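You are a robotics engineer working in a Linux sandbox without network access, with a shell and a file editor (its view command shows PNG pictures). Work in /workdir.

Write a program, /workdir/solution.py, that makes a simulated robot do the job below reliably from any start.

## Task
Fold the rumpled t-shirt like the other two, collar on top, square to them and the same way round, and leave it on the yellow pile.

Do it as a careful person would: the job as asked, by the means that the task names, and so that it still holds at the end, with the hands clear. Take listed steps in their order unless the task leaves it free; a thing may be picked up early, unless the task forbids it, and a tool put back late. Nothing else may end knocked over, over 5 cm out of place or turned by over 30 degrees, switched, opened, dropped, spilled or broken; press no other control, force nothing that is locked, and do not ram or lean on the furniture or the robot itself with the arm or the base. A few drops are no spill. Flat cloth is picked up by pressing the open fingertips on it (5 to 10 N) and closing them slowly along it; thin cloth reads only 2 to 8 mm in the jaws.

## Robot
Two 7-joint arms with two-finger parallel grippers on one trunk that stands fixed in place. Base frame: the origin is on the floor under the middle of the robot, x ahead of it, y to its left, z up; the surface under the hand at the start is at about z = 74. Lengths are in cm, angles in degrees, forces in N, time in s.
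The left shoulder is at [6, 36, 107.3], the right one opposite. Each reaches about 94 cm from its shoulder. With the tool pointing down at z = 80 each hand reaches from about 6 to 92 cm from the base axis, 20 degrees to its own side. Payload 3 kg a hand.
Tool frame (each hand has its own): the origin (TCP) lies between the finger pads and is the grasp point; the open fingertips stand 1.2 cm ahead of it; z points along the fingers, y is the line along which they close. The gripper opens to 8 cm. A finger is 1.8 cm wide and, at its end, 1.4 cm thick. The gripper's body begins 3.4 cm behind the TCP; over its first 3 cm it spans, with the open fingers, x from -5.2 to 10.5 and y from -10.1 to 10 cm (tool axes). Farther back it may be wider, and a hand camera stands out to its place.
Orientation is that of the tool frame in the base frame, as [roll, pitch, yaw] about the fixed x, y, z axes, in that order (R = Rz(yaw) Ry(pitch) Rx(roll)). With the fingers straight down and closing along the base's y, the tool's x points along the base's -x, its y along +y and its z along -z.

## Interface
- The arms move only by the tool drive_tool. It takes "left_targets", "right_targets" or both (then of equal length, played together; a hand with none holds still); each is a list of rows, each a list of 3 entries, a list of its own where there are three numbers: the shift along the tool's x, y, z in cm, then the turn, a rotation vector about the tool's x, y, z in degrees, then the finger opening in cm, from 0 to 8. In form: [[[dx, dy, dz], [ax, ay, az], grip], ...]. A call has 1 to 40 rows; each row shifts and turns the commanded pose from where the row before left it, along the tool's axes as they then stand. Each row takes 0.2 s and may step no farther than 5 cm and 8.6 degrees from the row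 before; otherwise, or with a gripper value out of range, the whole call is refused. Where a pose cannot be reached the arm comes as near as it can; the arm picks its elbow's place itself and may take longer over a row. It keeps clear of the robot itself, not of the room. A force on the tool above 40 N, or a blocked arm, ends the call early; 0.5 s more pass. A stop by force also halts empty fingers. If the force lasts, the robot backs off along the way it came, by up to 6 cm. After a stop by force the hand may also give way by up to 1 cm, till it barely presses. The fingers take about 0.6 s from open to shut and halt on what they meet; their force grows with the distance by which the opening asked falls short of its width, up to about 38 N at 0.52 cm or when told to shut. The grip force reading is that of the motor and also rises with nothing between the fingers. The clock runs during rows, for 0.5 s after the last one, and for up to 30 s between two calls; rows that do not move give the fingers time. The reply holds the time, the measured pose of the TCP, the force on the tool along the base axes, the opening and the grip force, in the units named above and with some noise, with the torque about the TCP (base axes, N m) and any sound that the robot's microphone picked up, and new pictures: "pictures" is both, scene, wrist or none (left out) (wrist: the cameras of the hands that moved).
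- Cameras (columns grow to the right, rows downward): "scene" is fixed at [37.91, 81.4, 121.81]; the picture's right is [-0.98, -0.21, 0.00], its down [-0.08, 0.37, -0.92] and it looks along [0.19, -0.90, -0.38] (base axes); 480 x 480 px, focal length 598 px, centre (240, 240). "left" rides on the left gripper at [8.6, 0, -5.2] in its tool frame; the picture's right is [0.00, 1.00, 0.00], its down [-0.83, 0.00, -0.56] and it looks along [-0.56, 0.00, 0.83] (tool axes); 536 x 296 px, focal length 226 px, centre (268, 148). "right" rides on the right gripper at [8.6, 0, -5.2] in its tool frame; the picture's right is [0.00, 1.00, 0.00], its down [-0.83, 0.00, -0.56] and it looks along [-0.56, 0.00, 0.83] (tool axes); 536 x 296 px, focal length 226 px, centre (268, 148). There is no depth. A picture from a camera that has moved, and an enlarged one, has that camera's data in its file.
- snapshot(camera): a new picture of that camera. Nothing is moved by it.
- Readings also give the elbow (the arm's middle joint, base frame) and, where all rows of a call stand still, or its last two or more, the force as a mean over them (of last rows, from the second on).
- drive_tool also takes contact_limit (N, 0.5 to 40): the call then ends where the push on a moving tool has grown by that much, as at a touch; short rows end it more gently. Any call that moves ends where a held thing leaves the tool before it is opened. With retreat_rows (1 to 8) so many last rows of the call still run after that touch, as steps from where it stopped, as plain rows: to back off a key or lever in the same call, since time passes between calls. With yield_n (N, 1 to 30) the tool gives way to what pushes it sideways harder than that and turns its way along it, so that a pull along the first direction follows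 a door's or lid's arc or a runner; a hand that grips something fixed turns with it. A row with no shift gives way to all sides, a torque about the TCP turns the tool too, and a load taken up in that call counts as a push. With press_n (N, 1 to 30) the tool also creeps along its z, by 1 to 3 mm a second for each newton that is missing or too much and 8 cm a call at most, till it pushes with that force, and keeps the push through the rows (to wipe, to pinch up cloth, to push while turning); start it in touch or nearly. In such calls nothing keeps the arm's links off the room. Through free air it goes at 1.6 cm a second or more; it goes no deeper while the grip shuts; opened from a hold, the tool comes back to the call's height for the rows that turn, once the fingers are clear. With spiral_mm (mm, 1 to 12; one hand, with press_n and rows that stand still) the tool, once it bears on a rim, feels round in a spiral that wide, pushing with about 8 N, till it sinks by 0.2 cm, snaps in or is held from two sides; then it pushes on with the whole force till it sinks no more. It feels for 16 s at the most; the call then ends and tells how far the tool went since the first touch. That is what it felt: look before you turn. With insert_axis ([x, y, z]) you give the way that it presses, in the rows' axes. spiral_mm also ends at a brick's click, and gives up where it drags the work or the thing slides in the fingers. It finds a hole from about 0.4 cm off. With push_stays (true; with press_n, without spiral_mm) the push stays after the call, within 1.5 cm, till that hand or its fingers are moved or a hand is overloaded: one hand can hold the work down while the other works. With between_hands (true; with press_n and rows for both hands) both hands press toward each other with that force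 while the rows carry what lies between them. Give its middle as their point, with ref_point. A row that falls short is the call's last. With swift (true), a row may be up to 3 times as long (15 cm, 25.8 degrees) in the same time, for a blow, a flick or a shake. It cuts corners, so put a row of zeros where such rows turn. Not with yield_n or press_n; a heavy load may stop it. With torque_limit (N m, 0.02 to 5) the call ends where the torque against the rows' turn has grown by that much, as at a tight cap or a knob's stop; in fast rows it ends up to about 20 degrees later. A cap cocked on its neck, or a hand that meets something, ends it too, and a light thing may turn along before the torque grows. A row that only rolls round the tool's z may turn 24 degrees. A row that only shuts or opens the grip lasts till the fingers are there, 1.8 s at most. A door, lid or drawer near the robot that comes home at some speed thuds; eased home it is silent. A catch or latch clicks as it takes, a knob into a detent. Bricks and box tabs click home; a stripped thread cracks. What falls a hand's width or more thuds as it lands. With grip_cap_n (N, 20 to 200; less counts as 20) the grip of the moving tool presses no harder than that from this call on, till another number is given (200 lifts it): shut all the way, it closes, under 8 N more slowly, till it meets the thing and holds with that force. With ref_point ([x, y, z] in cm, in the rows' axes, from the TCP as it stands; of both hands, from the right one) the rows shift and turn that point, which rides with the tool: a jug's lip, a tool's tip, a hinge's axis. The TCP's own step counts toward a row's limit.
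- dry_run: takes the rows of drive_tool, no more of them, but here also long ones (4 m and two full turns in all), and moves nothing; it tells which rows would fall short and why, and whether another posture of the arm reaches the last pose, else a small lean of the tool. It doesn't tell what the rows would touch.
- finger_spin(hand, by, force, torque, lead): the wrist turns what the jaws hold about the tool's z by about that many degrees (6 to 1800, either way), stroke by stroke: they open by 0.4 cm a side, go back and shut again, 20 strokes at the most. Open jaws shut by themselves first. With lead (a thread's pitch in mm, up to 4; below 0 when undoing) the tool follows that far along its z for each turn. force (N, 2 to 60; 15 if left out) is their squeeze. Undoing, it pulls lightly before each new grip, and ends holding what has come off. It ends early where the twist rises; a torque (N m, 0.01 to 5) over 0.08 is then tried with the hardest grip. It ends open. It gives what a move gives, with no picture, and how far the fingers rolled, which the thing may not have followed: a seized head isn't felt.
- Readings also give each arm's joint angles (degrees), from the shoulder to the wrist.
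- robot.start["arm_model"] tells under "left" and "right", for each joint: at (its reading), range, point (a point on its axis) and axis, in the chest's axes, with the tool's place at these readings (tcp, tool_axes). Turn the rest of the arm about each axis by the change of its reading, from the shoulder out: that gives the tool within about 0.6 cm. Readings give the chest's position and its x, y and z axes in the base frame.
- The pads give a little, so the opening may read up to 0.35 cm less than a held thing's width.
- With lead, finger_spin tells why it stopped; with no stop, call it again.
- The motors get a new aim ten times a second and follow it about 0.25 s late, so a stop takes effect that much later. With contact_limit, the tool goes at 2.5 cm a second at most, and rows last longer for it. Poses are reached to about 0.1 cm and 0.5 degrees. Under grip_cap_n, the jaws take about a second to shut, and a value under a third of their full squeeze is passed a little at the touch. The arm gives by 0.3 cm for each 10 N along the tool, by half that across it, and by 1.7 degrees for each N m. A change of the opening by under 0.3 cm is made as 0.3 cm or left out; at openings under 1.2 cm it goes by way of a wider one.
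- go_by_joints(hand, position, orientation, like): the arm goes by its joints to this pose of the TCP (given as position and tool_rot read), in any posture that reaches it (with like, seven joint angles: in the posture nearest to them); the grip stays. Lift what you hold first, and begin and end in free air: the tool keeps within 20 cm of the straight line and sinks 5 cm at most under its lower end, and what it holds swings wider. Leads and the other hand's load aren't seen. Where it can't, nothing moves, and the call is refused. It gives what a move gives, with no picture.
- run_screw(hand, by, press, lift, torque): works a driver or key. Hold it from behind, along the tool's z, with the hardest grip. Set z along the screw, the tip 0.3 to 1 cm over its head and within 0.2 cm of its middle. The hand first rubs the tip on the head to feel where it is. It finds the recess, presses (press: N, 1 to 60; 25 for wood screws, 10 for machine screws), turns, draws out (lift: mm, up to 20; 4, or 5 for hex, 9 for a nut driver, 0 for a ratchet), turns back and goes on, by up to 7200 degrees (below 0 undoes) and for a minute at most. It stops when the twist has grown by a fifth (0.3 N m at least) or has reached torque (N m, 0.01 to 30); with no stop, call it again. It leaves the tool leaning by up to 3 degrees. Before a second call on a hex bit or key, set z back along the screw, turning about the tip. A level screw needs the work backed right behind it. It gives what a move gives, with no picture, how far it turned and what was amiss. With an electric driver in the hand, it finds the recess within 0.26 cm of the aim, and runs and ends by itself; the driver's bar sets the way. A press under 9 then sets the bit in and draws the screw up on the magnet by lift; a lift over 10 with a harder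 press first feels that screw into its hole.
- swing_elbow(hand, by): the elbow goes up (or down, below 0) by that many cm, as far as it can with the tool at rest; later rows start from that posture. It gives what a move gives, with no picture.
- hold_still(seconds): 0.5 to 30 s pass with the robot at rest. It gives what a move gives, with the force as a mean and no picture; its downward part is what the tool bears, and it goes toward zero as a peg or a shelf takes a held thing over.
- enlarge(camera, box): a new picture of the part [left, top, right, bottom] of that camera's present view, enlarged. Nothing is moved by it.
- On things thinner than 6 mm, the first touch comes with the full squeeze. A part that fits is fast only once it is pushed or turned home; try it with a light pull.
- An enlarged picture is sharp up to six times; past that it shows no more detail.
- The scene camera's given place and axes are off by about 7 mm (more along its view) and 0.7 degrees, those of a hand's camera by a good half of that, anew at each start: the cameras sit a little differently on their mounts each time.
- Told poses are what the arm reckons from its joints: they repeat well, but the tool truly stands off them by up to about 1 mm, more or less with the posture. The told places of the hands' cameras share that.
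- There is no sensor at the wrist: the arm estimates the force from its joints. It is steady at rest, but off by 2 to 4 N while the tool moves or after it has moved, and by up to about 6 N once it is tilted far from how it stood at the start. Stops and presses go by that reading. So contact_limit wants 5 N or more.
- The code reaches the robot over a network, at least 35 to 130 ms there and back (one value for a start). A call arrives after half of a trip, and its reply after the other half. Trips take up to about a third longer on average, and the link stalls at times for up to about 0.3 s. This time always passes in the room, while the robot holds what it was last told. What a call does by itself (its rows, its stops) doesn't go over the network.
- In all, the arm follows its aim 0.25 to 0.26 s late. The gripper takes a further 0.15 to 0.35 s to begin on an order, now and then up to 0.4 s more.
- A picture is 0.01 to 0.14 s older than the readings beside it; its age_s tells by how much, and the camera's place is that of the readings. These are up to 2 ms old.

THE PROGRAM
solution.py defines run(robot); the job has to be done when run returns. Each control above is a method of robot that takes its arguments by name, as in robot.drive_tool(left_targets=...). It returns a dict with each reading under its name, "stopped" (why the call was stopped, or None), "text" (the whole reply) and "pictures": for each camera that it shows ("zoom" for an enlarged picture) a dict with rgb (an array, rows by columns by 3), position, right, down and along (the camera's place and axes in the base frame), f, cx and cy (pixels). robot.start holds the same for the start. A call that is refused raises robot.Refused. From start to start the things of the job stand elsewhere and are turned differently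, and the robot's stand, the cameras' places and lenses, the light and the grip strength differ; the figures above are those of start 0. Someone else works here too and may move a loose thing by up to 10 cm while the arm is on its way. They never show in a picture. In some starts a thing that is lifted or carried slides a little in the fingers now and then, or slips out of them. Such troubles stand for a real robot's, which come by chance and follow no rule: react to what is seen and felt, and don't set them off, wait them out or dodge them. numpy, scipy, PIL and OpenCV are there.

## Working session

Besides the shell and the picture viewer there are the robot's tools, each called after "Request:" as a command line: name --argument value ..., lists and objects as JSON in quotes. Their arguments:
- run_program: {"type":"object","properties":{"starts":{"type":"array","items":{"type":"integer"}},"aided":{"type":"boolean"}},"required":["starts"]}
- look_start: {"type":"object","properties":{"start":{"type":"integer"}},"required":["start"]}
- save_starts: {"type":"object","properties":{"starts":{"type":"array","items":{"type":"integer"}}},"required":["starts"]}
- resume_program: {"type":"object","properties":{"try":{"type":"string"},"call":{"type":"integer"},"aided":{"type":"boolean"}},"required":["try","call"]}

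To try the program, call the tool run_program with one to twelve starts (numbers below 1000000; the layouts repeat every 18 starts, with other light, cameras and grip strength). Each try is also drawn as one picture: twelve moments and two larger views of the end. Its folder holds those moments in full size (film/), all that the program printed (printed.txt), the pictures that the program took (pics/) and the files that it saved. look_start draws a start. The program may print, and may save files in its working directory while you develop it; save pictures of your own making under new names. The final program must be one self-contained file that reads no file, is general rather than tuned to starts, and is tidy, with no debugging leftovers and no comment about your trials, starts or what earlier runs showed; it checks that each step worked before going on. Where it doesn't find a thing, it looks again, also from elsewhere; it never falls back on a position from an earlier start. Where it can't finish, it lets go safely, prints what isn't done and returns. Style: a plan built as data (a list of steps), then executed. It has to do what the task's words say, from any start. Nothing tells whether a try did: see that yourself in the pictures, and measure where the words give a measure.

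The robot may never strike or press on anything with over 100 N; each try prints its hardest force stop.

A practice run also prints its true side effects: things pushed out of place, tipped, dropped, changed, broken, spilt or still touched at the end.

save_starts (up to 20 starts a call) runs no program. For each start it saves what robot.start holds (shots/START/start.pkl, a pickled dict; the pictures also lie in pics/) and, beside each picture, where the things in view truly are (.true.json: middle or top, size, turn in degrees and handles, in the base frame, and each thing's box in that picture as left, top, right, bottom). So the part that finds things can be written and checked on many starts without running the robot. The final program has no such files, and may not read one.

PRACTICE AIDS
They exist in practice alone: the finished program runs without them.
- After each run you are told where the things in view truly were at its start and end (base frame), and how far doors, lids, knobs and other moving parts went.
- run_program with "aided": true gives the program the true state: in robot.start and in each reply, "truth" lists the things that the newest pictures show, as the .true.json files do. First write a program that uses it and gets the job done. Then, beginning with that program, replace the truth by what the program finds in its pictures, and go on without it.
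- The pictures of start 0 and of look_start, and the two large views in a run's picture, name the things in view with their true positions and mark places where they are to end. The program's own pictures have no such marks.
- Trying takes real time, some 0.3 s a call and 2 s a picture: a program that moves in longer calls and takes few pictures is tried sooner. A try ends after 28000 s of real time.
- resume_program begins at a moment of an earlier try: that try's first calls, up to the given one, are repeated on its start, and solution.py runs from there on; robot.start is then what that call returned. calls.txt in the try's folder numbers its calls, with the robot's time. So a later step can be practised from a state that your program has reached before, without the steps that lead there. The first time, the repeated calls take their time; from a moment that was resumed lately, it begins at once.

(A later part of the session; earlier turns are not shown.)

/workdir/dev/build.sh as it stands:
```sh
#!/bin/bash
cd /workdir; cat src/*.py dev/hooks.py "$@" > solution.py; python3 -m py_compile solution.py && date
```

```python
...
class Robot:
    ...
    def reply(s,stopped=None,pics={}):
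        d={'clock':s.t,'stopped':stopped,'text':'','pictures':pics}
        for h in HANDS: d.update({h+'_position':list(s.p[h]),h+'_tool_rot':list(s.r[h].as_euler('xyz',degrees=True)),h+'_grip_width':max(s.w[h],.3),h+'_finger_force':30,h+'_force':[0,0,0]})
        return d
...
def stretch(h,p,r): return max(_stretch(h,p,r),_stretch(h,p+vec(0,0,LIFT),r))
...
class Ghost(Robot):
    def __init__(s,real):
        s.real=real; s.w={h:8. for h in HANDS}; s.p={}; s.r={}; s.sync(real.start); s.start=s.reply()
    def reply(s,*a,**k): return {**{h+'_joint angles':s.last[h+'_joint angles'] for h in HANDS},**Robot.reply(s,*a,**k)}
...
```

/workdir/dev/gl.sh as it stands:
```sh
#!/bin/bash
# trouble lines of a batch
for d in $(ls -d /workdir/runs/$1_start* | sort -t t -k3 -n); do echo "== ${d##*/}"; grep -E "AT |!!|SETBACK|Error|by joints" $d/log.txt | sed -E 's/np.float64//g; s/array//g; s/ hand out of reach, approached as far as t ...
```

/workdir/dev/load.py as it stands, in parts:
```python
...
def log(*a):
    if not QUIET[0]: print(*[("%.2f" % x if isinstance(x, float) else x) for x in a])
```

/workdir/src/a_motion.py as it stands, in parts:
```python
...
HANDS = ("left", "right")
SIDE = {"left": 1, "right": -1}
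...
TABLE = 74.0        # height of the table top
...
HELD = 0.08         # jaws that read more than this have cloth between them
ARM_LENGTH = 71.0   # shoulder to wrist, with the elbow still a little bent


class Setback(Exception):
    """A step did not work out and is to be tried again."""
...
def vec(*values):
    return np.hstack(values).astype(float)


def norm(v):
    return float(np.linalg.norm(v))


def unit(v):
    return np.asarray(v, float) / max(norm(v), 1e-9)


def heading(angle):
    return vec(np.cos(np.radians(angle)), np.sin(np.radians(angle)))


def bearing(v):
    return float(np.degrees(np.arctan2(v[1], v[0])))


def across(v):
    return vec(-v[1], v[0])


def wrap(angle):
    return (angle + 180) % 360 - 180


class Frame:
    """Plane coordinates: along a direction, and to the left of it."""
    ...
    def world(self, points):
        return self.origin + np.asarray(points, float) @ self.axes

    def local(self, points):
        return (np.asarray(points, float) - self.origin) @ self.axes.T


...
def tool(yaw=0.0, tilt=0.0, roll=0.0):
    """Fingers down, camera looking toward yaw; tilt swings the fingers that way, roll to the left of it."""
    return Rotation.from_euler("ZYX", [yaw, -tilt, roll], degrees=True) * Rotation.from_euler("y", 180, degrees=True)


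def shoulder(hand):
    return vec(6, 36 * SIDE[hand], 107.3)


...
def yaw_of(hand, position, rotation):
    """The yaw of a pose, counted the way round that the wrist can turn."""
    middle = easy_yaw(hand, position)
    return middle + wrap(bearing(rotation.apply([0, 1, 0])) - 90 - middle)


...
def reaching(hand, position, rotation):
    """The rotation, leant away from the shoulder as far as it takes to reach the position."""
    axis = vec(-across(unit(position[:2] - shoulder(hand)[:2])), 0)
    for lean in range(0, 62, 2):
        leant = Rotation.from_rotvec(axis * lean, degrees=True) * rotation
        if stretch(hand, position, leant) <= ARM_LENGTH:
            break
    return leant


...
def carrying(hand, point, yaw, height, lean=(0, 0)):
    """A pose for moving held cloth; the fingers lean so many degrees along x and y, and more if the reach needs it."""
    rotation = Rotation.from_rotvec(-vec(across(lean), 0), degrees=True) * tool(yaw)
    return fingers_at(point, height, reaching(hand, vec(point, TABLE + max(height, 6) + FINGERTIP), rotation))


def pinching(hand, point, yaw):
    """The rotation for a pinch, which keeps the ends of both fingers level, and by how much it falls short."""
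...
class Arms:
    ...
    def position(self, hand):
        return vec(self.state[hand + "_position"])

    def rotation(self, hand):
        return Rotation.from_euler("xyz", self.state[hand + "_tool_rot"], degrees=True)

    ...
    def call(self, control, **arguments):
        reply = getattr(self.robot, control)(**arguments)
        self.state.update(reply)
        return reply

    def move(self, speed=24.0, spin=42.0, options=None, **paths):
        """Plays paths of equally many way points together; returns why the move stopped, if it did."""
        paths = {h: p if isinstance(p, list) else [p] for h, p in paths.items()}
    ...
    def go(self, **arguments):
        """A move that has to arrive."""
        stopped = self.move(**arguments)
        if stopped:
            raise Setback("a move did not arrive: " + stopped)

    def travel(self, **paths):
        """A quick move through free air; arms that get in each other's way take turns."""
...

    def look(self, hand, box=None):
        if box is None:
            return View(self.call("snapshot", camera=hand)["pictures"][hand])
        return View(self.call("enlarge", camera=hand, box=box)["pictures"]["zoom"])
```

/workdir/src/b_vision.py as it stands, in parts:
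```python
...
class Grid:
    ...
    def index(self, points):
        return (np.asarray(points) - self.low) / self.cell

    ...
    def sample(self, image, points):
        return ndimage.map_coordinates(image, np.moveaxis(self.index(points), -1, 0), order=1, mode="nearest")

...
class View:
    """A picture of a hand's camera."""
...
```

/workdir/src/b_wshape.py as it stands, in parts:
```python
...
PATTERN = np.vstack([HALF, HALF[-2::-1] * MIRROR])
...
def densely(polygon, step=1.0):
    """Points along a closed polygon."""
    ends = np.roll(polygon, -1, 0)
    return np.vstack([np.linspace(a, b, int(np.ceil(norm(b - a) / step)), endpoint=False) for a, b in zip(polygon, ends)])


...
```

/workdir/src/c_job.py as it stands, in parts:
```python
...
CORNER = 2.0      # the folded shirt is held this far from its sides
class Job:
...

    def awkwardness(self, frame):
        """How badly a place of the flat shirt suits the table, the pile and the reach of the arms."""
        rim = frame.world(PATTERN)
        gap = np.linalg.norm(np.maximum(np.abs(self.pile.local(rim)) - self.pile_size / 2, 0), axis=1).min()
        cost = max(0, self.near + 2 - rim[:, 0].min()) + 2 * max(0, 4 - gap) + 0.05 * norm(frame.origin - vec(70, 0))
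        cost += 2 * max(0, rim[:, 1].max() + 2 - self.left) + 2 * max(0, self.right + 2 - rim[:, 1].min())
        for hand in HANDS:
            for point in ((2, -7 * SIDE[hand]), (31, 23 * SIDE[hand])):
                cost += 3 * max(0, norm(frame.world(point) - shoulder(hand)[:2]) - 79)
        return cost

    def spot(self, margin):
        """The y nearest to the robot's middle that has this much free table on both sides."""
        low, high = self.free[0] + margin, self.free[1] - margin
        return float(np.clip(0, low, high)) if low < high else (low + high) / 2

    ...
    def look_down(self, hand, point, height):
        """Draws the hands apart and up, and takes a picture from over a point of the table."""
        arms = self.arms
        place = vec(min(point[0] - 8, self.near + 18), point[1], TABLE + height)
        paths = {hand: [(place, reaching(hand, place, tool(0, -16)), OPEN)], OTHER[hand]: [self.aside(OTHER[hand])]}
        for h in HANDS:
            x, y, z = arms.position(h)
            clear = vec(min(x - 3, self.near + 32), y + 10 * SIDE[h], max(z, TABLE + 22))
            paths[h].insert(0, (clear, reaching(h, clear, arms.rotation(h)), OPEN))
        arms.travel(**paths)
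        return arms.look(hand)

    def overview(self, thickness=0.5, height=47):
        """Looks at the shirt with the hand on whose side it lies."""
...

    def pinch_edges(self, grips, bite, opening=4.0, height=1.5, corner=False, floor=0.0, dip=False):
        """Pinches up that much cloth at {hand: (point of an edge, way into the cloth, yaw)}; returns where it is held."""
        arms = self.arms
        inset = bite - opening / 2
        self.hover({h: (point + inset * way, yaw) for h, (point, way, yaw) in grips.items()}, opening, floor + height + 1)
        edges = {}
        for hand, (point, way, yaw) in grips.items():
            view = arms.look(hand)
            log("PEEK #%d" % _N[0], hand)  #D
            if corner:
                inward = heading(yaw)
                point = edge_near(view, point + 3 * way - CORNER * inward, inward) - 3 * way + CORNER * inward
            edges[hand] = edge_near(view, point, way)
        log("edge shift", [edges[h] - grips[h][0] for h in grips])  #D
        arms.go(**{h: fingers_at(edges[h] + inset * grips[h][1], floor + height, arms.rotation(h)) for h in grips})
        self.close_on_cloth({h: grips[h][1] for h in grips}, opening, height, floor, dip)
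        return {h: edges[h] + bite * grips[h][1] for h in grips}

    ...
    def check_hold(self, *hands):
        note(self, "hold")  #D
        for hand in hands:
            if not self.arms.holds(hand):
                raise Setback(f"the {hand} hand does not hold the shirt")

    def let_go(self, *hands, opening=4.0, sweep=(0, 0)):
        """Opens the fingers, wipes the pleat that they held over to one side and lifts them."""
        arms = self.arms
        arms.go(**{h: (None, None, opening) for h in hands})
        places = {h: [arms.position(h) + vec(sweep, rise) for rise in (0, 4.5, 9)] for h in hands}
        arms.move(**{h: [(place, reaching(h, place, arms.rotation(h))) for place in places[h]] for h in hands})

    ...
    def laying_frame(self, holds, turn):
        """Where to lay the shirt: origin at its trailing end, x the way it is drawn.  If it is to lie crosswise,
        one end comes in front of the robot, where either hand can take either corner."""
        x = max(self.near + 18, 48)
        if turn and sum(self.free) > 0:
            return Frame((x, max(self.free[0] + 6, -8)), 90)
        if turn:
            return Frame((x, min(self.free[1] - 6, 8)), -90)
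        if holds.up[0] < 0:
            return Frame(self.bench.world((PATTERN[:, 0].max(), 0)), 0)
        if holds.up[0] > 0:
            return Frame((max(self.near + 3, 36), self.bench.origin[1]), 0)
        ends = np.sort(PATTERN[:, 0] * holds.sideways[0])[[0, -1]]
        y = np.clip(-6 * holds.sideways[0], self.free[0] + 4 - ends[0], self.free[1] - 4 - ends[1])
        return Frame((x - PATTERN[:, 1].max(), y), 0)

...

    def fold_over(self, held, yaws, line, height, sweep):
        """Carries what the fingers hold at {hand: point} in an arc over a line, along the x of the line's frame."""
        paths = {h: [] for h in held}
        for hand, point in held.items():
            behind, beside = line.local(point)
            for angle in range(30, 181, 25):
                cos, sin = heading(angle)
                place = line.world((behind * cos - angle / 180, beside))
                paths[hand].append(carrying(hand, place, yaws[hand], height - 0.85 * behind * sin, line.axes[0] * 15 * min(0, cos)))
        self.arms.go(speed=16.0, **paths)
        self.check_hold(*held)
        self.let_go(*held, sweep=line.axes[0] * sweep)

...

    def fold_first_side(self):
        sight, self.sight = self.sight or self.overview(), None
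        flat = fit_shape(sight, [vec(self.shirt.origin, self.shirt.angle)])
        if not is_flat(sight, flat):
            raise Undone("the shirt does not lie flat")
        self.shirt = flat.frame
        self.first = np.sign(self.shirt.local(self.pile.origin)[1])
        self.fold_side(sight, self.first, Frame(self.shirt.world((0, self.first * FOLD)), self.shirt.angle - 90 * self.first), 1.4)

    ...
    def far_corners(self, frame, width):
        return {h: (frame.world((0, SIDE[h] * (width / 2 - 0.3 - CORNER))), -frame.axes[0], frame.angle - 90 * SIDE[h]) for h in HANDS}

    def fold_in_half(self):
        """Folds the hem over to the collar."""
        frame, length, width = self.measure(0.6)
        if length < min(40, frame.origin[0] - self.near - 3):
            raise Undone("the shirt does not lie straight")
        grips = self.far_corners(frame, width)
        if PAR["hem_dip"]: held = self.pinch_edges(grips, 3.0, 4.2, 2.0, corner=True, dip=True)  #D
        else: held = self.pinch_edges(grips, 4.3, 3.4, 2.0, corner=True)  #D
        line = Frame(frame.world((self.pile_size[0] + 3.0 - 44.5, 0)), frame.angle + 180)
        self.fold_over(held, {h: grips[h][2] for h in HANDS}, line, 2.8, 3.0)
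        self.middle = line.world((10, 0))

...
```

```bash
cd /workdir && python3 - <<'EOF'
p='src/a_motion.py'; s=open(p).read()
s=s.replace('''        reply = getattr(self.robot, control)(**arguments)
        self.state.update(reply)
''','''        try:
            reply = getattr(self.robot, control)(**arguments)
        except self.robot.Refused as refusal:
            raise Setback(f"{control} was refused: {refusal}")
        self.state.update(reply)
''')
s=s.replace('''    def look(self, hand, box=None):
        if box is None:
            return View(self.call("snapshot", camera=hand)["pictures"][hand])
        return View(self.call("enlarge", camera=hand, box=box)["pictures"]["zoom"])
''','''    def unwind(self, hand):
        """Brings an elbow that has wandered to one side back over the line from the shoulder to the hand."""
        if abs(self.state[hand + "_joint angles"][2]) > 25:
            self.call("go_by_joints", hand=hand, position=list(self.state[hand + "_position"]),
                      orientation=list(self.state[hand + "_tool_rot"]), like=POSTURE)

    def look(self, hand):
        return View(self.call("snapshot", camera=hand)["pictures"][hand])
''')
s=s.replace('''with the elbow still a little bent
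''','''with the elbow still a little bent
POSTURE = [20, -15, 0, 115, 0, 90, 20]   # joint angles of an arm at ease
''')
open(p,'w').write(s)

p='src/c_job.py'; s=open(p).read()
a=s.index("    def awkwardness(self"); b=s.index("    def spot(self")
s=s[:a]+'''    def awkwardness(self, frame):
        """How badly a place of the flat shirt suits the table, the pile and the reach of the arms."""
        rim = frame.world(PATTERN)
        gap = np.linalg.norm(np.maximum(np.abs(self.pile.local(rim)) - self.pile_size / 2, 0), axis=1).min()
        cost = 0.4 * max(0, self.near + 2 - rim[:, 0].min()) ** 2 + 2 * max(0, 4 - gap) + 0.1 * norm(frame.origin - vec(74, 0))
        cost += 2 * max(0, rim[:, 1].max() + 2 - self.left) + 2 * max(0, self.right + 2 - rim[:, 1].min())
        for hand in HANDS:
            for (u, v), low, high in (((2.5, -7), 0, 79), ((31, 23), 0, 82), ((39, -7), 35, 79)):
                distance = norm(frame.world((u, v * SIDE[hand])) - shoulder(hand)[:2])
                cost += 3 * abs(distance - np.clip(distance, low, high))
        return cost

'''+s[b:]
s=s.replace("place = vec(min(point[0] - 8, self.near + 18), point[1], TABLE + height)","place = vec(min(point[0] - 8, self.near + 18, 52), point[1], TABLE + height)")
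s=s.replace('''        arms.travel(**paths)
        return arms.look(hand)''','''        arms.travel(**paths)
        for h in HANDS:
            arms.unwind(h)
        return arms.look(hand)''')
s=s.replace("return Frame((max(self.near + 3, 36), self.bench.origin[1]), 0)","return Frame((max(self.near + 3, 39), self.bench.origin[1]), 0)")
s=s.replace('''    def pinch_edges(self, grips,''','''    def aim(self, hand, point, way, yaw):
        """A grip on an edge, twisted as far as the reach needs it."""
        twist = min((0, 10, -10, 20, -20, 30, -30), key=lambda twist: max(0, pinching(hand, point + way, yaw + twist)[1]))
        return point, heading(bearing(way) + twist), yaw + twist

    def pinch_edges(self, grips,''')
a=s.index("    def fold_over(self"); b=s.index("    def fold_first_side")
s=s[:a]+'''    def fold_over(self, held, line, height, raised=None):
        """Carries what the fingers hold at {hand: point} in an arc over a line, along the x of the line's frame."""
        arms, paths = self.arms, {h: [] for h in held}
        for hand, point in held.items():
            behind, beside = line.local(point)
            yaw = yaw_of(hand, arms.position(hand), arms.rotation(hand))
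            for angle in np.linspace(80 if hand == raised else 30, 180, 7):
                cos, sin = heading(angle)
                lean = 15 * min(0, cos) if hand != raised else -20
                paths[hand].append(carrying(hand, line.world((behind * cos - angle / 180, beside)), yaw,
                                            height - 0.85 * behind * sin, line.axes[0] * lean))
        arms.go(speed=16.0, **paths)
        self.check_hold(*held)
        self.let_go(*held, sweep=line.axes[0] * 3.0)

    def fold_side(self, sight, side, line, height):
        """Folds one side over a line.  The hand from across takes the sleeve and raises it out of the other arm's way,
        then that takes the hem corner."""
        arms = self.arms
        points = self.shirt.local(sight.points[sight.grid.sample(sight.clearance, sight.points) > 0.3]) * (1, side)
        hem = np.percentile(points[(points[:, 1] > 10) & (points[:, 0] < 8), 0], 1) + 1.8
        sleeve = points[(points[:, 0] > 24) & (self.shirt.world(points * (1, side))[:, 0] > self.near + 2.5)]
        cuff = sleeve[np.argmax(sleeve[:, 1]), 0] - 0.3
        hem, cuff = (self.shirt.world((u, side * points[np.abs(points[:, 0] - u) < 0.3, 1].max())) for u in (hem, cuff))
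        near, far = HANDS[::side]
        ahead, way = wrap(self.shirt.angle - 180), line.axes[0]
        log("fold side", side, hem, cuff)  #D
        wait = vec(56, cuff[1] + 28 * SIDE[far], TABLE + 22)
        arms.travel(**{far: (wait, tool(-100 * SIDE[far]), 4.0)})
        grip = self.aim(near, cuff, way, ahead)
        held = self.pinch_edges({near: grip}, 2.5)
        behind, beside = line.local(held[near])
        arms.go(speed=16.0, **{near: [carrying(near, line.world((behind * share, beside)), ahead, -behind * rise, -way * lean)
                                      for share, rise, lean in ((0.8, 0.35, 10), (0.3, 0.62, 25))]})
        held.update(self.pinch_edges({far: self.aim(far, hem, way, ahead - 180 * SIDE[far])}, 2.5))
        self.fold_over(held, line, height, raised=near)

'''+s[b:]
s=s.replace('''        return {h: (frame.world((0, SIDE[h] * (width / 2 - 0.3 - CORNER))), -frame.axes[0], frame.angle - 90 * SIDE[h]) for h in HANDS}''',
'''        return {h: self.aim(h, frame.world((0, SIDE[h] * (width / 2 - 0.3 - CORNER))), -frame.axes[0], frame.angle - 90 * SIDE[h])
                for h in HANDS}''')
s=s.replace("self.fold_over(held, {h: grips[h][2] for h in HANDS}, line, 2.8, 3.0)","self.fold_over(held, line, 2.8)")
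open(p,'w').write(s)

for p in ('dev/mock.py',):
    s=open(p).read()
    s=s.replace("h+'_force':[0,0,0]}","h+'_force':[0,0,0],h+'_joint angles':[0]*7}")
    open(p,'w').write(s)
p='dev/ghost.py'; s=open(p).read()
s=s.replace("s.real=real;","s.real=real; s.Refused=real.Refused;")
open(p,'w').write(s)
EOF
for l in 0 3 14 15; do Q=1 python3 dev/mock.py $l; done;  python3 dev/mock.py 15 | grep -E "survey|fold side|SETB"; dev/build.sh dev/ghost.py
```

```text
Not done: lay it flat, face down, fold one side in, fold the other side in, fold it in half, lay it on the pile, check how it lies (the shirt does not lie flat).
sim time 333
survey 45.60 -91.40 39.00 [ 65.8 -33.7] -7.59 [23.  18.8] [65.5  4.9] (np.float64(-22.913102912445616), np.float64(39.00000000000233)) bench [82.6  1.1]
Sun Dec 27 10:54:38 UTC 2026Traceback (most recent call last):
  File "/workdir/dev/mock.py", line 76, in <module>
    R=Robot(); carry_out(Job(R)); print('sim time %.0f'%R.t)
               ~~~~~~~~~^^^^^^^^
  File "/workdir/src/c_job.py", line 523, in carry_out
    action(job)
    ~~~~~~^^^^^
  File "/workdir/dev/mock.py", line 50, in g
    r=f(self,*a,**k)
  File "/workdir/src/c_job.py", line 409, in fold_first_side
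    self.fold_side(sight, self.first, Frame(self.shirt.world((0, self.first * FOLD)), self.shirt.angle - 90 * self.first), 1.4)
    ~~~~~~~~~~~~~~^^^^^^^^^^^^^^^^^^^^^^^^^^^^^^^^^^^^^^^^^^^^^^^^^^^^^^^^^^^^^^^^^^^^^^^^^^^^^^^^^^^^^^^^^^^^^^^^^^^^^^^^^^^^^
  File "/workdir/src/c_job.py", line 389, in fold_side
    near, far = HANDS[::side]
                ~~~~~^^^^^^^^
TypeError: slice indices must be integers or None or have an __index__ method
Traceback (most recent call last):
  File "/workdir/dev/mock.py", line 76, in <module>
    R=Robot(); carry_out(Job(R)); print('sim time %.0f'%R.t)
               ~~~~~~~~~^^^^^^^^
  File "/workdir/src/c_job.py", line 523, in carry_out
    action(job)
    ~~~~~~^^^^^
  File "/workdir/dev/mock.py", line 50, in g
    r=f(self,*a,**k)
  File "/workdir/src/c_job.py", line 409, in fold_first_side
    self.fold_side(sight, self.first, Frame(self.shirt.world((0, self.first * FOLD)), self.shirt.angle - 90 * self.first), 1.4)
    ~~~~~~~~~~~~~~^^^^^^^^^^^^^^^^^^^^^^^^^^^^^^^^^^^^^^^^^^^^^^^^^^^^^^^^^^^^^^^^^^^^^^^^^^^^^^^^^^^^^^^^^^^^^^^^^^^^^^^^^^^^^
  File "/workdir/src/c_job.py", line 389, in fold_side
    near, far = HANDS[::side]
                ~~~~~^^^^^^^^
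TypeError: slice indices must be integers or None or have an __index__ method
Traceback (most recent call last):
  File "/workdir/dev/mock.py", line 76, in <module>
    R=Robot(); carry_out(Job(R)); print('sim time %.0f'%R.t)
               ~~~~~~~~~^^^^^^^^
  File "/workdir/src/c_job.py", line 523, in carry_out
    action(job)
    ~~~~~~^^^^^
  File "/workdir/dev/mock.py", line 50, in g
    r=f(self,*a,**k)
  File "/workdir/src/c_job.py", line 409, in fold_first_side
    self.fold_side(sight, self.first, Frame(self.shirt.world((0, self.first * FOLD)), self.shirt.angle - 90 * self.first), 1.4)
    ~~~~~~~~~~~~~~^^^^^^^^^^^^^^^^^^^^^^^^^^^^^^^^^^^^^^^^^^^^^^^^^^^^^^^^^^^^^^^^^^^^^^^^^^^^^^^^^^^^^^^^^^^^^^^^^^^^^^^^^^^^^
  File "/workdir/src/c_job.py", line 389, in fold_side
    near, far = HANDS[::side]
                ~~~~~^^^^^^^^
TypeError: slice indices must be integers or None or have an __index__ method
Traceback (most recent call last):
  File "/workdir/dev/mock.py", line 76, in <module>
    R=Robot(); carry_out(Job(R)); print('sim time %.0f'%R.t)
               ~~~~~~~~~^^^^^^^^
  File "/workdir/src/c_job.py", line 523, in carry_out
    action(job)
    ~~~~~~^^^^^
  File "/workdir/dev/mock.py", line 50, in g
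    r=f(self,*a,**k)
  File "/workdir/src/c_job.py", line 409, in fold_first_side
    self.fold_side(sight, self.first, Frame(self.shirt.world((0, self.first * FOLD)), self.shirt.angle - 90 * self.first), 1.4)
    ~~~~~~~~~~~~~~^^^^^^^^^^^^^^^^^^^^^^^^^^^^^^^^^^^^^^^^^^^^^^^^^^^^^^^^^^^^^^^^^^^^^^^^^^^^^^^^^^^^^^^^^^^^^^^^^^^^^^^^^^^^^
  File "/workdir/src/c_job.py", line 389, in fold_side
    near, far = HANDS[::side]
                ~~~~~^^^^^^^^
TypeError: slice indices must be integers or None or have an __index__ method
```

```bash
cd /workdir && sed -i 's/self.first = np.sign(self.shirt.local(self.pile.origin)\[1\])/self.first = 1 if self.shirt.local(self.pile.origin)[1] > 0 else -1/' src/c_job.py; for l in 0 14 15; do Q=1 python3 dev/mock.py $l 2>&1 | tail -3; done;  python3 dev/mock.py 3 | sed -E 's/np.float64//g; s/array//g; s/([0-9]\.[0-9])[0-9]+/\1/g' | grep -v "PEEK\|print" | head -32 | cut -c1-220
```

```text
sim time 177
Not done: lay it flat, face down, fold one side in, fold the other side in, fold it in half, lay it on the pile, check how it lies (the shirt does not lie flat).
sim time 333
sim time 177
STEP find the shirt and the pile #0 0
survey 35.6 -95.0 9.0 [ 56.6 -65.8] 23.8 [22.3 20. ] [ 56.8 -27.5] ((-52.1), (9.0)) bench [ 76.6 -12.1]
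STEP spread the shirt #0 1.1
SHOW #0 pick
length 48.0
LOW #0
length 48.0
LOW #0
STEP lay it flat, face down #0 36.5
SHOW #0 38.6
shape 1.0 crease -45.9 4.4 angle 137.6 up None
lay [1. 0.] {'left': ([39.1, -8.6]), 'right': ([36.2, 15.2])} {'left': ([60.3,  4.1]), 'right': ([ 46.4, -15.4])} {'left': -132.3, 'right': 47.6} turn -35.4 to [ 39.  -12.1] 0
SHOW #0 55.5
shape 1.0 crease 0 80.0 angle 0.1 up True
lay [-1.  0.] {'left': ([ 1.2, 14.1]), 'right': ([  1.2, -14.1])} {'left': ([40.2,  1.9]), 'right': ([ 40.2, -26.3])} {'left': -89.8, 'right': 90.1} turn 0.1 to [ 34.3 -12.1] 0
edge shift [([-0.1, -0. ]), ([-0.2, -0. ])]
SHOW #0 72.7
shape 1.0 crease 0 80.0 angle -179.9 up False
flat? [100. 100. 100.] [71.2 46.5]
STEP fold one side in #0 72.7
flat? [100. 100. 100.] [71.2 46.5]
fold side 1 [ 74.8 -28.2] [ 45.9 -37.2]
edge shift [([-0.1, -0.3])]
edge shift [([ 0. , -0.1])]
STEP fold the other side in #0 93.8
SHOW #0 96.9
first fold 1.0 [9.1 9.1 9.1 9.1 9.1 9.1 9.1 9.1 9.1 9.1 9.1] [-0.2 -0.2] -0.0
fold side -1 [74.6  3.8] [42.1  8. ]
edge shift [([-0. ,  0.7])]
edge shift [([ 0., -0.])]
STEP fold it in half #0 115.2
SHOW #0 118.1
```

```bash
cd /workdir && python3 dev/mock.py 14 | sed -E 's/np.float64//g; s/array//g; s/([0-9]\.[0-9])[0-9]+/\1/g' | grep -v "PEEK\|print" | head -22 | cut -c1-220
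```

```text
STEP find the shirt and the pile #0 0
survey 24.4 -77.4 54.2 [ 48.1 -18.5] 20.9 [22.4 18.8] [46.4 19.6] ((-5.7), (54.2)) bench [72.4  0.3]
STEP spread the shirt #0 1.1
SHOW #0 pick
length 48.0
LOW #0
length 48.0
LOW #0
STEP lay it flat, face down #0 36.3
SHOW #0 38.4
shape 1.0 crease 45.9 -4.5 angle 45.6 up None
lay [1. 0.] {'left': ([39.1,  8.6]), 'right': ([ 36.2, -15.2])} {'left': ([49.1, 38. ]), 'right': ([35.2, 18.5])} {'left': -132.4, 'right': 47.5} turn -35.4 to [39.   0.3] 0
SHOW #0 55.7
shape 1.0 crease 0 80.0 angle -0.0 up False
lay [0. 1.] {'left': ([30.8, 22.3]), 'right': ([ 2. , 14.7])} {'left': ([69.8, 22.5]), 'right': ([41. , 14.9])} {'left': 179.9, 'right': -0.0} turn -75.2 to [22.6 -1.7] 0
SHOW #0 74.0
shape 1.0 crease 0 80.0 angle 90.1 up False
lay [-1.  0.] {'left': ([  1.2, -14.1]), 'right': ([ 1.2, 14.1])} {'left': ([62.1, -0.5]), 'right': ([33.9, -0.5])} {'left': -179.8, 'right': 0.1} turn -89.8 to [30.1  0.3] 0
edge shift [([ 0. , -0.2]), ([ 0. , -0.2])]
SHOW #0 92.6
shape 1.0 crease 0 80.0 angle 179.9 up False
flat? [100. 100. 100.] [ 0.  72.7]
```

```bash
cd /workdir && python3 - <<'EOF'
p='src/c_job.py'; s=open(p).read()
a=s.index("        rim = frame.world(PATTERN)\n        gap"); b=s.index("    def spot(self")
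s=s[:a]+'''        rim = frame.world(densely(PATTERN, 4))
        faults = [0.6 * (self.near + 2 - rim[:, 0].min()), rim[:, 1].max() + 2 - self.left, self.right + 2 - rim[:, 1].min(),
                  4 - (np.abs(self.pile.local(rim)) - self.pile_size / 2).max(1).min()]
        faults += [norm(frame.world((u, v * SIDE[h])) - shoulder(h)[:2]) - reach for h in HANDS for u, v, reach in ((2.5, -7, 79), (31, 23, 81))]
        return np.sum(np.maximum(faults, 0) ** 2) + 0.1 * norm(frame.origin - vec(74, 0))

'''+s[b:]
open(p,'w').write(s)
p='src/a_motion.py'; s=open(p).read()
s=s.replace('''ARM_LENGTH = 71.0   # shoulder to wrist, with the elbow still a little bent
''','''ARM_LENGTH = 71.0   # shoulder to wrist, with the elbow still a little bent
ARM_FOLDED = 26.0   # the same with the elbow nearly shut
''')
s=s.replace('''    """The rotation, leant away from the shoulder as far as it takes to reach the position."""
    axis = vec(-across(unit(position[:2] - shoulder(hand)[:2])), 0)
    for lean in range(0, 62, 2):
        leant = Rotation.from_rotvec(axis * lean, degrees=True) * rotation
        if stretch(hand, position, leant) <= ARM_LENGTH:''','''    """The rotation, leant away from the shoulder or toward it as far as it takes to reach the position."""
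    axis = vec(-across(unit(position[:2] - shoulder(hand)[:2])), 0)
    for lean in np.arange(0, 62, 2) * np.sign(stretch(hand, position, rotation) - ARM_FOLDED):
        leant = Rotation.from_rotvec(axis * lean, degrees=True) * rotation
        if ARM_FOLDED <= stretch(hand, position, leant) <= ARM_LENGTH:''')
open(p,'w').write(s)
EOF
for l in 0 1 2 3 4 5 6 7 8 9 10 11 14 15 16 17; do python3 dev/mock.py $l 2>&1 | grep -E "survey|OVER|SETB|sim t|Error" | sed -E 's/np.float64//g; s/array//g; s/([0-9]\.[0-9])[0-9]+/\1/g; s/survey ([0-9.]*).*bench/near \1 bench/' | cut -c1-200 | tr '\n' ' '; echo; done; dev/build.sh dev/ghost.py
```

```text
near 30.0 bench [74.  13.1] sim time 178 
near 30.0 bench [74.  11.6] sim time 193 
near 34.8 bench [78.8 -0.3] sim time 177 
near 35.6 bench [ 74.6 -15.1]    OVER ['lay_on_pile', 'go', 'move', 'call'] {'left': (85.7, 46, ((44.0), (-62.0), (81.0)))}    OVER ['lay_on_pile', 'let_go', 'go', 'move', 'call'] {'left': (85.7, 46, ((44.0), (-62.0), (81.0)))}    OVER ['lay_on_pile', 'let_go', 'move', 'call'] {'left': (87.6, 46, ((43.0), (-62.0), (81.0)))}    OVER ['look_at_pile', 'look_down', 'travel', 'move', 'call'] {'left': (91.5, 41, ((39.0), (-53.0), (96.0)))} sim time 161 
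near 40.0 bench [82.   0.4] sim time 178 
near 26.4 bench [73.4  4.1] sim time 177 
near 30.0 bench [70.  14.9] sim time 158 
near 35.2 bench [77.2 12.2] sim time 158 
near 41.2 bench [78.2 11.5] sim time 178 
near 40.4 bench [81.4  3.8] sim time 178 
near 29.6 bench [74.6 -0.4] sim time 177 
near 44.4 bench [82.4  4. ] sim time 178 
near 24.4 bench [67.4 16.3] sim time 193 
near 45.6 bench [83.6  4.1] sim time 177 
near 30.0 bench [74.   0.4] sim time 178 
near 45.2 bench [83.2  3.8] sim time 178 
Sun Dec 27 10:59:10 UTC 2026
```

Request:
run_program --starts '[0,2,3,6,8,10,14,15]' --aided true

```text
start 0: the program ran to its end; ended at 278 s after 122 calls; force stops 0; side effects: none; picture: runs/025_start0/film.png
truly, at the start (base frame, cm): yellow pile top [52.2, -29.4, 78.0], turned -122.0 degrees; yellow t-shirt middle [70.3, 33.3, 76.2], its own corners (two of the hem, then the upper outer ends) [[75.0, 36.3, 74.3], [69.9, 32.7, 74.2], [66.2, 39.0, 74.1], [76.2, 22.5, 74.2]], the middle of its top edge [66.2, 29.2, 74.2], 22% lying open; yellow pile middle [51.5, -29.6, 77.1], turned -121.0 degrees; folded yellow t-shirt middle [52.4, -29.3, 75.0], turned -123.0 degrees
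truly, at the end (base frame, cm): yellow pile top [52.2, -29.4, 78.0], turned -122.0 degrees; yellow t-shirt middle [70.3, 33.3, 76.2], its own corners (two of the hem, then the upper outer ends) [[75.0, 36.3, 74.3], [69.9, 32.7, 74.2], [66.2, 39.0, 74.1], [76.2, 22.5, 74.2]], the middle of its top edge [66.2, 29.2, 74.2], 22% lying open; yellow pile middle [51.5, -29.6, 77.1], turned -121.0 degrees; folded yellow t-shirt middle [52.4, -29.3, 75.0], turned -123.0 degrees

start 2: the program ran to its end; ended at 325 s after 153 calls; force stops 0; side effects: none; picture: runs/025_start2/film.png
truly, at the start (base frame, cm): yellow pile top [64.1, -37.7, 78.0], turned -59.0 degrees; yellow t-shirt middle [70.8, 23.4, 76.2], its own corners (two of the hem, then the upper outer ends) [[75.8, 25.9, 74.3], [70.4, 22.8, 74.2], [67.3, 29.5, 74.1], [75.6, 12.1, 74.2]], the middle of its top edge [66.3, 19.8, 74.2], 22% lying open; yellow pile middle [64.0, -38.4, 77.1], turned -57.0 degrees; folded yellow t-shirt middle [64.5, -37.8, 75.0], turned -60.0 degrees
truly, at the end (base frame, cm): yellow pile top [64.1, -37.7, 78.0], turned -59.0 degrees; yellow t-shirt middle [70.8, 23.4, 76.2], its own corners (two of the hem, then the upper outer ends) [[75.8, 25.9, 74.3], [70.4, 22.8, 74.2], [67.3, 29.5, 74.1], [75.6, 12.1, 74.2]], the middle of its top edge [66.3, 19.8, 74.2], 22% lying open; yellow pile middle [64.0, -38.4, 77.1], turned -57.0 degrees; folded yellow t-shirt middle [64.5, -37.8, 75.0], turned -60.0 degrees
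Not done: lay it on the pile, check how it lies (a move did not arrive: out of reach).

start 3: the program ran to its end; ended at 226 s after 116 calls; force stops 0; side effects: none; picture: runs/025_start3/film.png
truly, at the start (base frame, cm): yellow pile top [57.1, -65.8, 78.0], turned -65.0 degrees; yellow t-shirt middle [67.7, -5.4, 76.2], its own corners (two of the hem, then the upper outer ends) [[72.1, -2.0, 74.3], [67.4, -6.1, 74.2], [63.2, -0.1, 74.1], [74.5, -15.7, 74.1]], the middle of its top edge [64.0, -9.8, 74.2], 22% lying open
truly, at the end (base frame, cm): yellow pile top [57.1, -65.8, 78.0], turned -65.0 degrees; yellow t-shirt middle [67.7, -5.4, 76.2], its own corners (two of the hem, then the upper outer ends) [[72.1, -2.0, 74.3], [67.4, -6.1, 74.2], [63.2, -0.1, 74.1], [74.5, -15.7, 74.2]], the middle of its top edge [64.0, -9.8, 74.2], 22% lying open; yellow pile middle [56.9, -66.5, 77.1], turned -63.0 degrees; folded yellow t-shirt middle [57.5, -66.0, 75.0], turned -66.0 degrees
Not done: fold one side in, fold the other side in, fold it in half, lay it on the pile, check how it lies (a move did not arrive: out of reach).

start 6: the program ran to its end; ended at 247 s after 112 calls; force stops 0; side effects: none; picture: runs/025_start6/film.png
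truly, at the start (base frame, cm): yellow pile top [58.0, -18.0, 78.0], turned -107.0 degrees; yellow t-shirt middle [73.0, 36.0, 76.2], its own corners (two of the hem, then the upper outer ends) [[78.3, 37.9, 74.3], [72.6, 35.5, 74.2], [70.3, 42.5, 74.1], [76.3, 24.2, 74.1]], the middle of its top edge [68.1, 33.0, 74.2], 22% lying open; yellow pile middle [57.4, -18.3, 77.1], turned -106.0 degrees; folded yellow t-shirt middle [58.4, -18.2, 75.0], turned -109.0 degrees
truly, at the end (base frame, cm): yellow pile top [58.0, -18.0, 78.0], turned -107.0 degrees; yellow t-shirt middle [73.0, 36.0, 76.2], its own corners (two of the hem, then the upper outer ends) [[78.3, 37.9, 74.3], [72.6, 35.5, 74.2], [70.3, 42.5, 74.1], [76.3, 24.2, 74.1]], the middle of its top edge [68.1, 33.0, 74.2], 22% lying open; yellow pile middle [57.4, -18.3, 77.1], turned -106.0 degrees; folded yellow t-shirt middle [58.4, -18.2, 75.0], turned -109.0 degrees

start 8: the program ran to its end; ended at 296 s after 130 calls; force stops 0; side effects: none; picture: runs/025_start8/film.png
truly, at the start (base frame, cm): yellow pile top [63.7, -21.2, 78.0], turned -82.0 degrees; yellow t-shirt middle [78.3, 34.7, 76.2], its own corners (two of the hem, then the upper outer ends) [[82.3, 38.6, 74.3], [78.1, 34.1, 74.2], [73.2, 39.6, 74.1], [86.2, 25.3, 74.2]], the middle of its top edge [75.1, 29.9, 74.2], 22% lying open; yellow pile middle [63.2, -21.7, 77.1], turned -80.0 degrees; folded yellow t-shirt middle [64.3, -20.5, 75.0], turned -83.0 degrees
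truly, at the end (base frame, cm): yellow pile top [63.7, -21.2, 78.0], turned -82.0 degrees; yellow t-shirt middle [78.3, 34.7, 76.2], its own corners (two of the hem, then the upper outer ends) [[82.3, 38.6, 74.3], [78.1, 34.1, 74.2], [73.2, 39.6, 74.1], [86.2, 25.3, 74.2]], the middle of its top edge [75.1, 29.9, 74.2], 22% lying open; yellow pile middle [63.2, -21.7, 77.1], turned -80.0 degrees; folded yellow t-shirt middle [64.3, -20.5, 75.0], turned -83.0 degrees

start 10: the program ran to its end; ended at 293 s after 151 calls; force stops 0; side effects: none; picture: runs/025_start10/film.png
truly, at the start (base frame, cm): yellow pile top [58.1, -43.1, 78.0], turned -87.0 degrees; yellow t-shirt middle [67.7, 16.2, 76.2], its own corners (two of the hem, then the upper outer ends) [[73.3, 16.5, 74.3], [67.1, 15.9, 74.2], [67.0, 23.2, 74.1], [67.4, 3.9, 74.2]], the middle of its top edge [62.1, 14.7, 74.2], 22% lying open; yellow pile middle [57.6, -43.6, 77.1], turned -86.0 degrees; folded yellow t-shirt middle [58.9, -43.0, 75.0], turned -89.0 degrees
truly, at the end (base frame, cm): yellow pile top [58.1, -43.1, 78.0], turned -87.0 degrees; yellow t-shirt middle [67.7, 16.2, 76.2], its own corners (two of the hem, then the upper outer ends) [[73.3, 16.5, 74.3], [67.1, 15.9, 74.2], [67.0, 23.2, 74.1], [67.4, 3.9, 74.2]], the middle of its top edge [62.1, 14.7, 74.2], 22% lying open; yellow pile middle [57.6, -43.6, 77.1], turned -86.0 degrees; folded yellow t-shirt middle [58.9, -43.0, 75.0], turned -89.0 degrees
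Not done: lay it on the pile, check how it lies (a move did not arrive: out of reach).

start 14: the program ran to its end; ended at 327 s after 152 calls; force stops 0; side effects: none; picture: runs/025_start14/film.png
truly, at the start (base frame, cm): yellow pile top [48.3, -18.0, 78.0], turned -70.0 degrees; yellow t-shirt middle [64.1, 38.1, 76.2], its own corners (two of the hem, then the upper outer ends) [[68.9, 40.9, 74.3], [63.8, 37.5, 74.2], [60.2, 44.0, 74.1], [69.6, 27.1, 74.1]], the middle of its top edge [59.9, 34.2, 74.2], 22% lying open; yellow pile middle [48.0, -18.6, 77.1], turned -69.0 degrees; folded yellow t-shirt middle [48.8, -17.8, 75.0], turned -72.0 degrees
truly, at the end (base frame, cm): yellow pile top [48.3, -18.0, 78.0], turned -70.0 degrees; yellow t-shirt middle [64.1, 38.1, 76.2], its own corners (two of the hem, then the upper outer ends) [[68.9, 40.9, 74.3], [63.8, 37.5, 74.2], [60.2, 44.0, 74.1], [69.6, 27.1, 74.1]], the middle of its top edge [59.9, 34.2, 74.2], 22% lying open; yellow pile middle [48.0, -18.6, 77.1], turned -69.0 degrees; folded yellow t-shirt middle [48.8, -17.8, 75.0], turned -72.0 degrees
Not done: lay it on the pile, check how it lies (a move did not arrive: out of reach).

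start 15: the program ran to its end; ended at 207 s after 112 calls; force stops 0; side effects: none; picture: runs/025_start15/film.png
truly, at the start (base frame, cm): yellow pile top [66.1, -33.2, 78.0], turned -99.0 degrees; yellow t-shirt middle [81.4, 20.5, 76.2], its own corners (two of the hem, then the upper outer ends) [[86.7, 22.1, 74.3], [80.9, 20.0, 74.2], [78.9, 27.1, 74.1], [84.2, 8.5, 74.1]], the middle of its top edge [76.3, 17.6, 74.2], 22% lying open; yellow pile middle [65.5, -33.6, 77.1], turned -98.0 degrees; folded yellow t-shirt middle [66.5, -34.0, 75.0], turned -100.0 degrees
truly, at the end (base frame, cm): yellow pile top [66.1, -33.2, 78.0], turned -99.0 degrees; yellow t-shirt middle [81.4, 20.5, 76.2], its own corners (two of the hem, then the upper outer ends) [[86.7, 22.1, 74.3], [80.9, 20.0, 74.2], [78.9, 27.1, 74.1], [84.2, 8.5, 74.1]], the middle of its top edge [76.3, 17.6, 74.2], 22% lying open; yellow pile middle [65.5, -33.6, 77.1], turned -98.0 degrees; folded yellow t-shirt middle [66.5, -34.0, 75.0], turned -100.0 degrees
Not done: fold one side in, fold the other side in, fold it in half, lay it on the pile, check how it lies (a move did not arrive: out of reach).
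```

```bash
cd /workdir && dev/gl.sh 025 10
```

```text
== 025_start0
   by joints left [29.3, -13.8, 3.1, 102.6, 8.9, 104.6, 33.6]
   by joints left [26.5, -7.5, 0.3, 96.1, 7.6, 105.4, 27.9]
   by joints left [24.9, -21.9, 6.4, 120.6, 10.2, 94.7, 30.2]
   AT ['lay_on_pile', 'swing'] [ 60.1 -18.5 102.8] [ 54.3 -32.8 102.6]
   !! #128 ['left: (row 10: the arm would meet the other arm; short by 0.4 cm and 0.0 degrees)']
SETBACK #128 Setback('a move did not arrive: out of reach')
   by joints left [-8.5, -34.4, -1.5, 144.4, -0.7, 70.1, -9.1]
   by joints left [6.4, -1.5, 27.7, 99.2, 9.5, 95.2, 33.5]
== 025_start2
   AT ['fold_first_side', 'fold_side', 'fold_over'] [48.  -0.5 85.4] [77.  -9.  80.1]
   !! #70 ['right: (row 8: joint 1 at its end; short by 0.7 cm and 1.0 degrees)']
SETBACK #70 Setback('a move did not arrive: out of reach')
   by joints right [-6.0, -35.4, 2.5, 145.1, 1.4, 70.5, -4.6]
   by joints left [30.9, 12.2, 5.9, 71.7, 8.4, 108.9, 38.5]
   by joints right [-6.0, -35.8, 2.5, 145.3, 1.4, 70.4, -4.5]
   by joints left [-5.9, -35.7, 2.2, 145.2, 1.6, 70.1, -5.0]
   by joints left [21.4, -3.7, 19.1, 102.0, 11.8, 93.9, 40.0]
   AT ['lay_on_pile', 'swing'] [ 54.5  -7.3 103. ] [ 61.1 -23.8 103. ]
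   !! #139 ['left: (row 7: joint 1 at its end; short by 2.9 cm and 2.0 degrees)']
== 025_start3
   by joints right [70.4, 0.3, -52.1, 86.7, 5.6, 108.4, 19.3]
   by joints right [29.4, -8.6, -4.2, 97.1, 5.9, 105.7, 26.4]
   AT ['fold_first_side', 'fold_side', 'fold_over'] [ 45.3 -27.1  86.6] [ 73.2 -27.9  78.4]
   !! #72 ['left: (row 2: the arm would meet the other arm; short by 1.7 cm and 2.0 degrees)']
SETBACK #72 Setback('a move did not arrive: out of reach')
   by joints left [-7.5, -35.5, 16.6, 143.9, 10.5, 70.7, 2.6]
   AT ['fold_first_side', 'fold_side', 'fold_over'] [ 45.3 -27.2  86.1] [ 73.2 -27.9  78.4]
   !! #94 ['left: (row 2: the arm would meet the other arm; short by 2.3 cm and 2.0 degrees)']
SETBACK #94 Setback('a move did not arrive: out of reach')
   by joints left [-8.3, -36.3, 17.6, 144.1, 11.0, 71.1, 2.5]
== 025_start6
   by joints left [31.9, -23.3, -11.8, 110.6, 1.5, 107.0, 22.1]
   by joints left [27.0, -5.0, -4.2, 92.9, 5.6, 106.1, 23.7]
== 025_start8
   by joints right [-8.0, -36.0, 16.7, 144.1, 10.1, 71.0, 2.6]
   by joints right [-8.4, -35.5, 16.8, 143.7, 10.5, 71.1, 1.8]
   by joints left [13.8, -36.6, -26.7, 142.5, -16.1, 71.6, -3.1]
   AT ['lay_on_pile', 'swing'] [ 63.2  -2.  102.7] [ 66.2 -18.  103. ]
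   !! #117 ['left: (row 9: joint 1 at its end; short by 1.7 cm and 0.0 degrees)']
SETBACK #117 Setback('a move did not arrive: out of reach')
   by joints left [13.6, -36.2, -26.5, 142.1, -16.0, 71.7, -3.2]
   AT ['lay_on_pile', 'swing'] [ 63.2  -2.  102.8] [ 66.2 -18.2 102.7]
   !! #138 ['left: (row 9: joint 1 at its end; short by 1.7 cm and 0.0 degrees)']
SETBACK #138 Setback('a move did not arrive: out of reach')
== 025_start10
   AT ['fold_first_side', 'fold_side', 'fold_over'] [ 43.7 -11.9  85.8] [ 72.8 -12.8  78.4]
   !! #70 ['left: (row 2: the arm would meet the other arm; short by 2.1 cm and 2.0 degrees)']
SETBACK #70 Setback('a move did not arrive: out of reach')
   AT ['put_down'] [ 43.7 -11.9  86. ] [ 72.8 -12.8  78.4]
   !! #71 ['left: (row 1: the arm would meet the other arm; short by 0.3 cm and 0.0 degrees)']
   AT ['put_down'] [ 43.6 -11.9  86.5] [ 72.8 -12.8  78.9]
   !! #74 ['left: (row 1: the arm would meet the other arm; short by 2.8 cm and 0.0 degrees)']
   by joints left [35.7, 4.9, 2.6, 81.6, 9.8, 105.9, 40.0]
   AT ['fold_first_side', 'fold_side', 'fold_over'] [43.7  2.7 81.3] [72.9 -7.  79.3]
   !! #91 ['right: (row 11: joint 1 at its end; short by 0.7 cm and 2.0 degrees)']
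== 025_start14
   by joints left [33.2, -21.2, -4.5, 109.6, 6.4, 105.3, 30.1]
   by joints left [11.5, -34.2, -29.6, 139.7, -17.4, 72.0, -8.2]
   AT ['lay_on_pile'] [55.3 -7.6 99.7] [ 60.3 -21.9  98.4]
   !! #118 ['left: (row 2: the arm would meet the other arm; short by 1.3 cm and 0.0 degrees)']
SETBACK #118 Setback('a move did not arrive: out of reach')
   AT ['lay_on_pile'] [53.5 -8.1 97.5] [ 58.3 -22.5  97. ]
   !! #140 ['left: (row 3: the arm would meet the other arm; short by 1.0 cm and 0.0 degrees)']
SETBACK #140 Setback('a move did not arrive: out of reach')
   by joints left [27.2, -17.8, 1.3, 116.7, 8.0, 95.2, 28.1]
   AT ['lay_on_pile', 'swing'] [ 56.1  -6.6 102.5] [ 62.2 -20.9 102.4]
== 025_start15
   AT ['fold_first_side', 'fold_side', 'fold_over'] [52.7 -9.  85.6] [81.9 -9.9 78.5]
   !! #70 ['left: (row 2: the arm would meet the other arm; short by 2.2 cm and 2.0 degrees)']
SETBACK #70 Setback('a move did not arrive: out of reach')
   AT ['put_down'] [52.5 -9.  87. ] [81.8 -9.9 79. ]
   !! #74 ['left: (row 1: the arm would meet the other arm; short by 2.6 cm and 0.0 degrees)']
   AT ['fold_first_side', 'fold_side', 'fold_over'] [52.7 -8.9 85.5] [81.7 -9.9 78.4]
   !! #90 ['left: (row 2: the arm would meet the other arm; short by 2.3 cm and 3.0 degrees)']
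SETBACK #90 Setback('a move did not arrive: out of reach')
   AT ['put_down'] [52.5 -8.9 87. ] [81.7 -9.9 78.9]
   !! #94 ['left: (row 1: the arm would meet the other arm; short by 2.3 cm and 0.0 degrees)']
```

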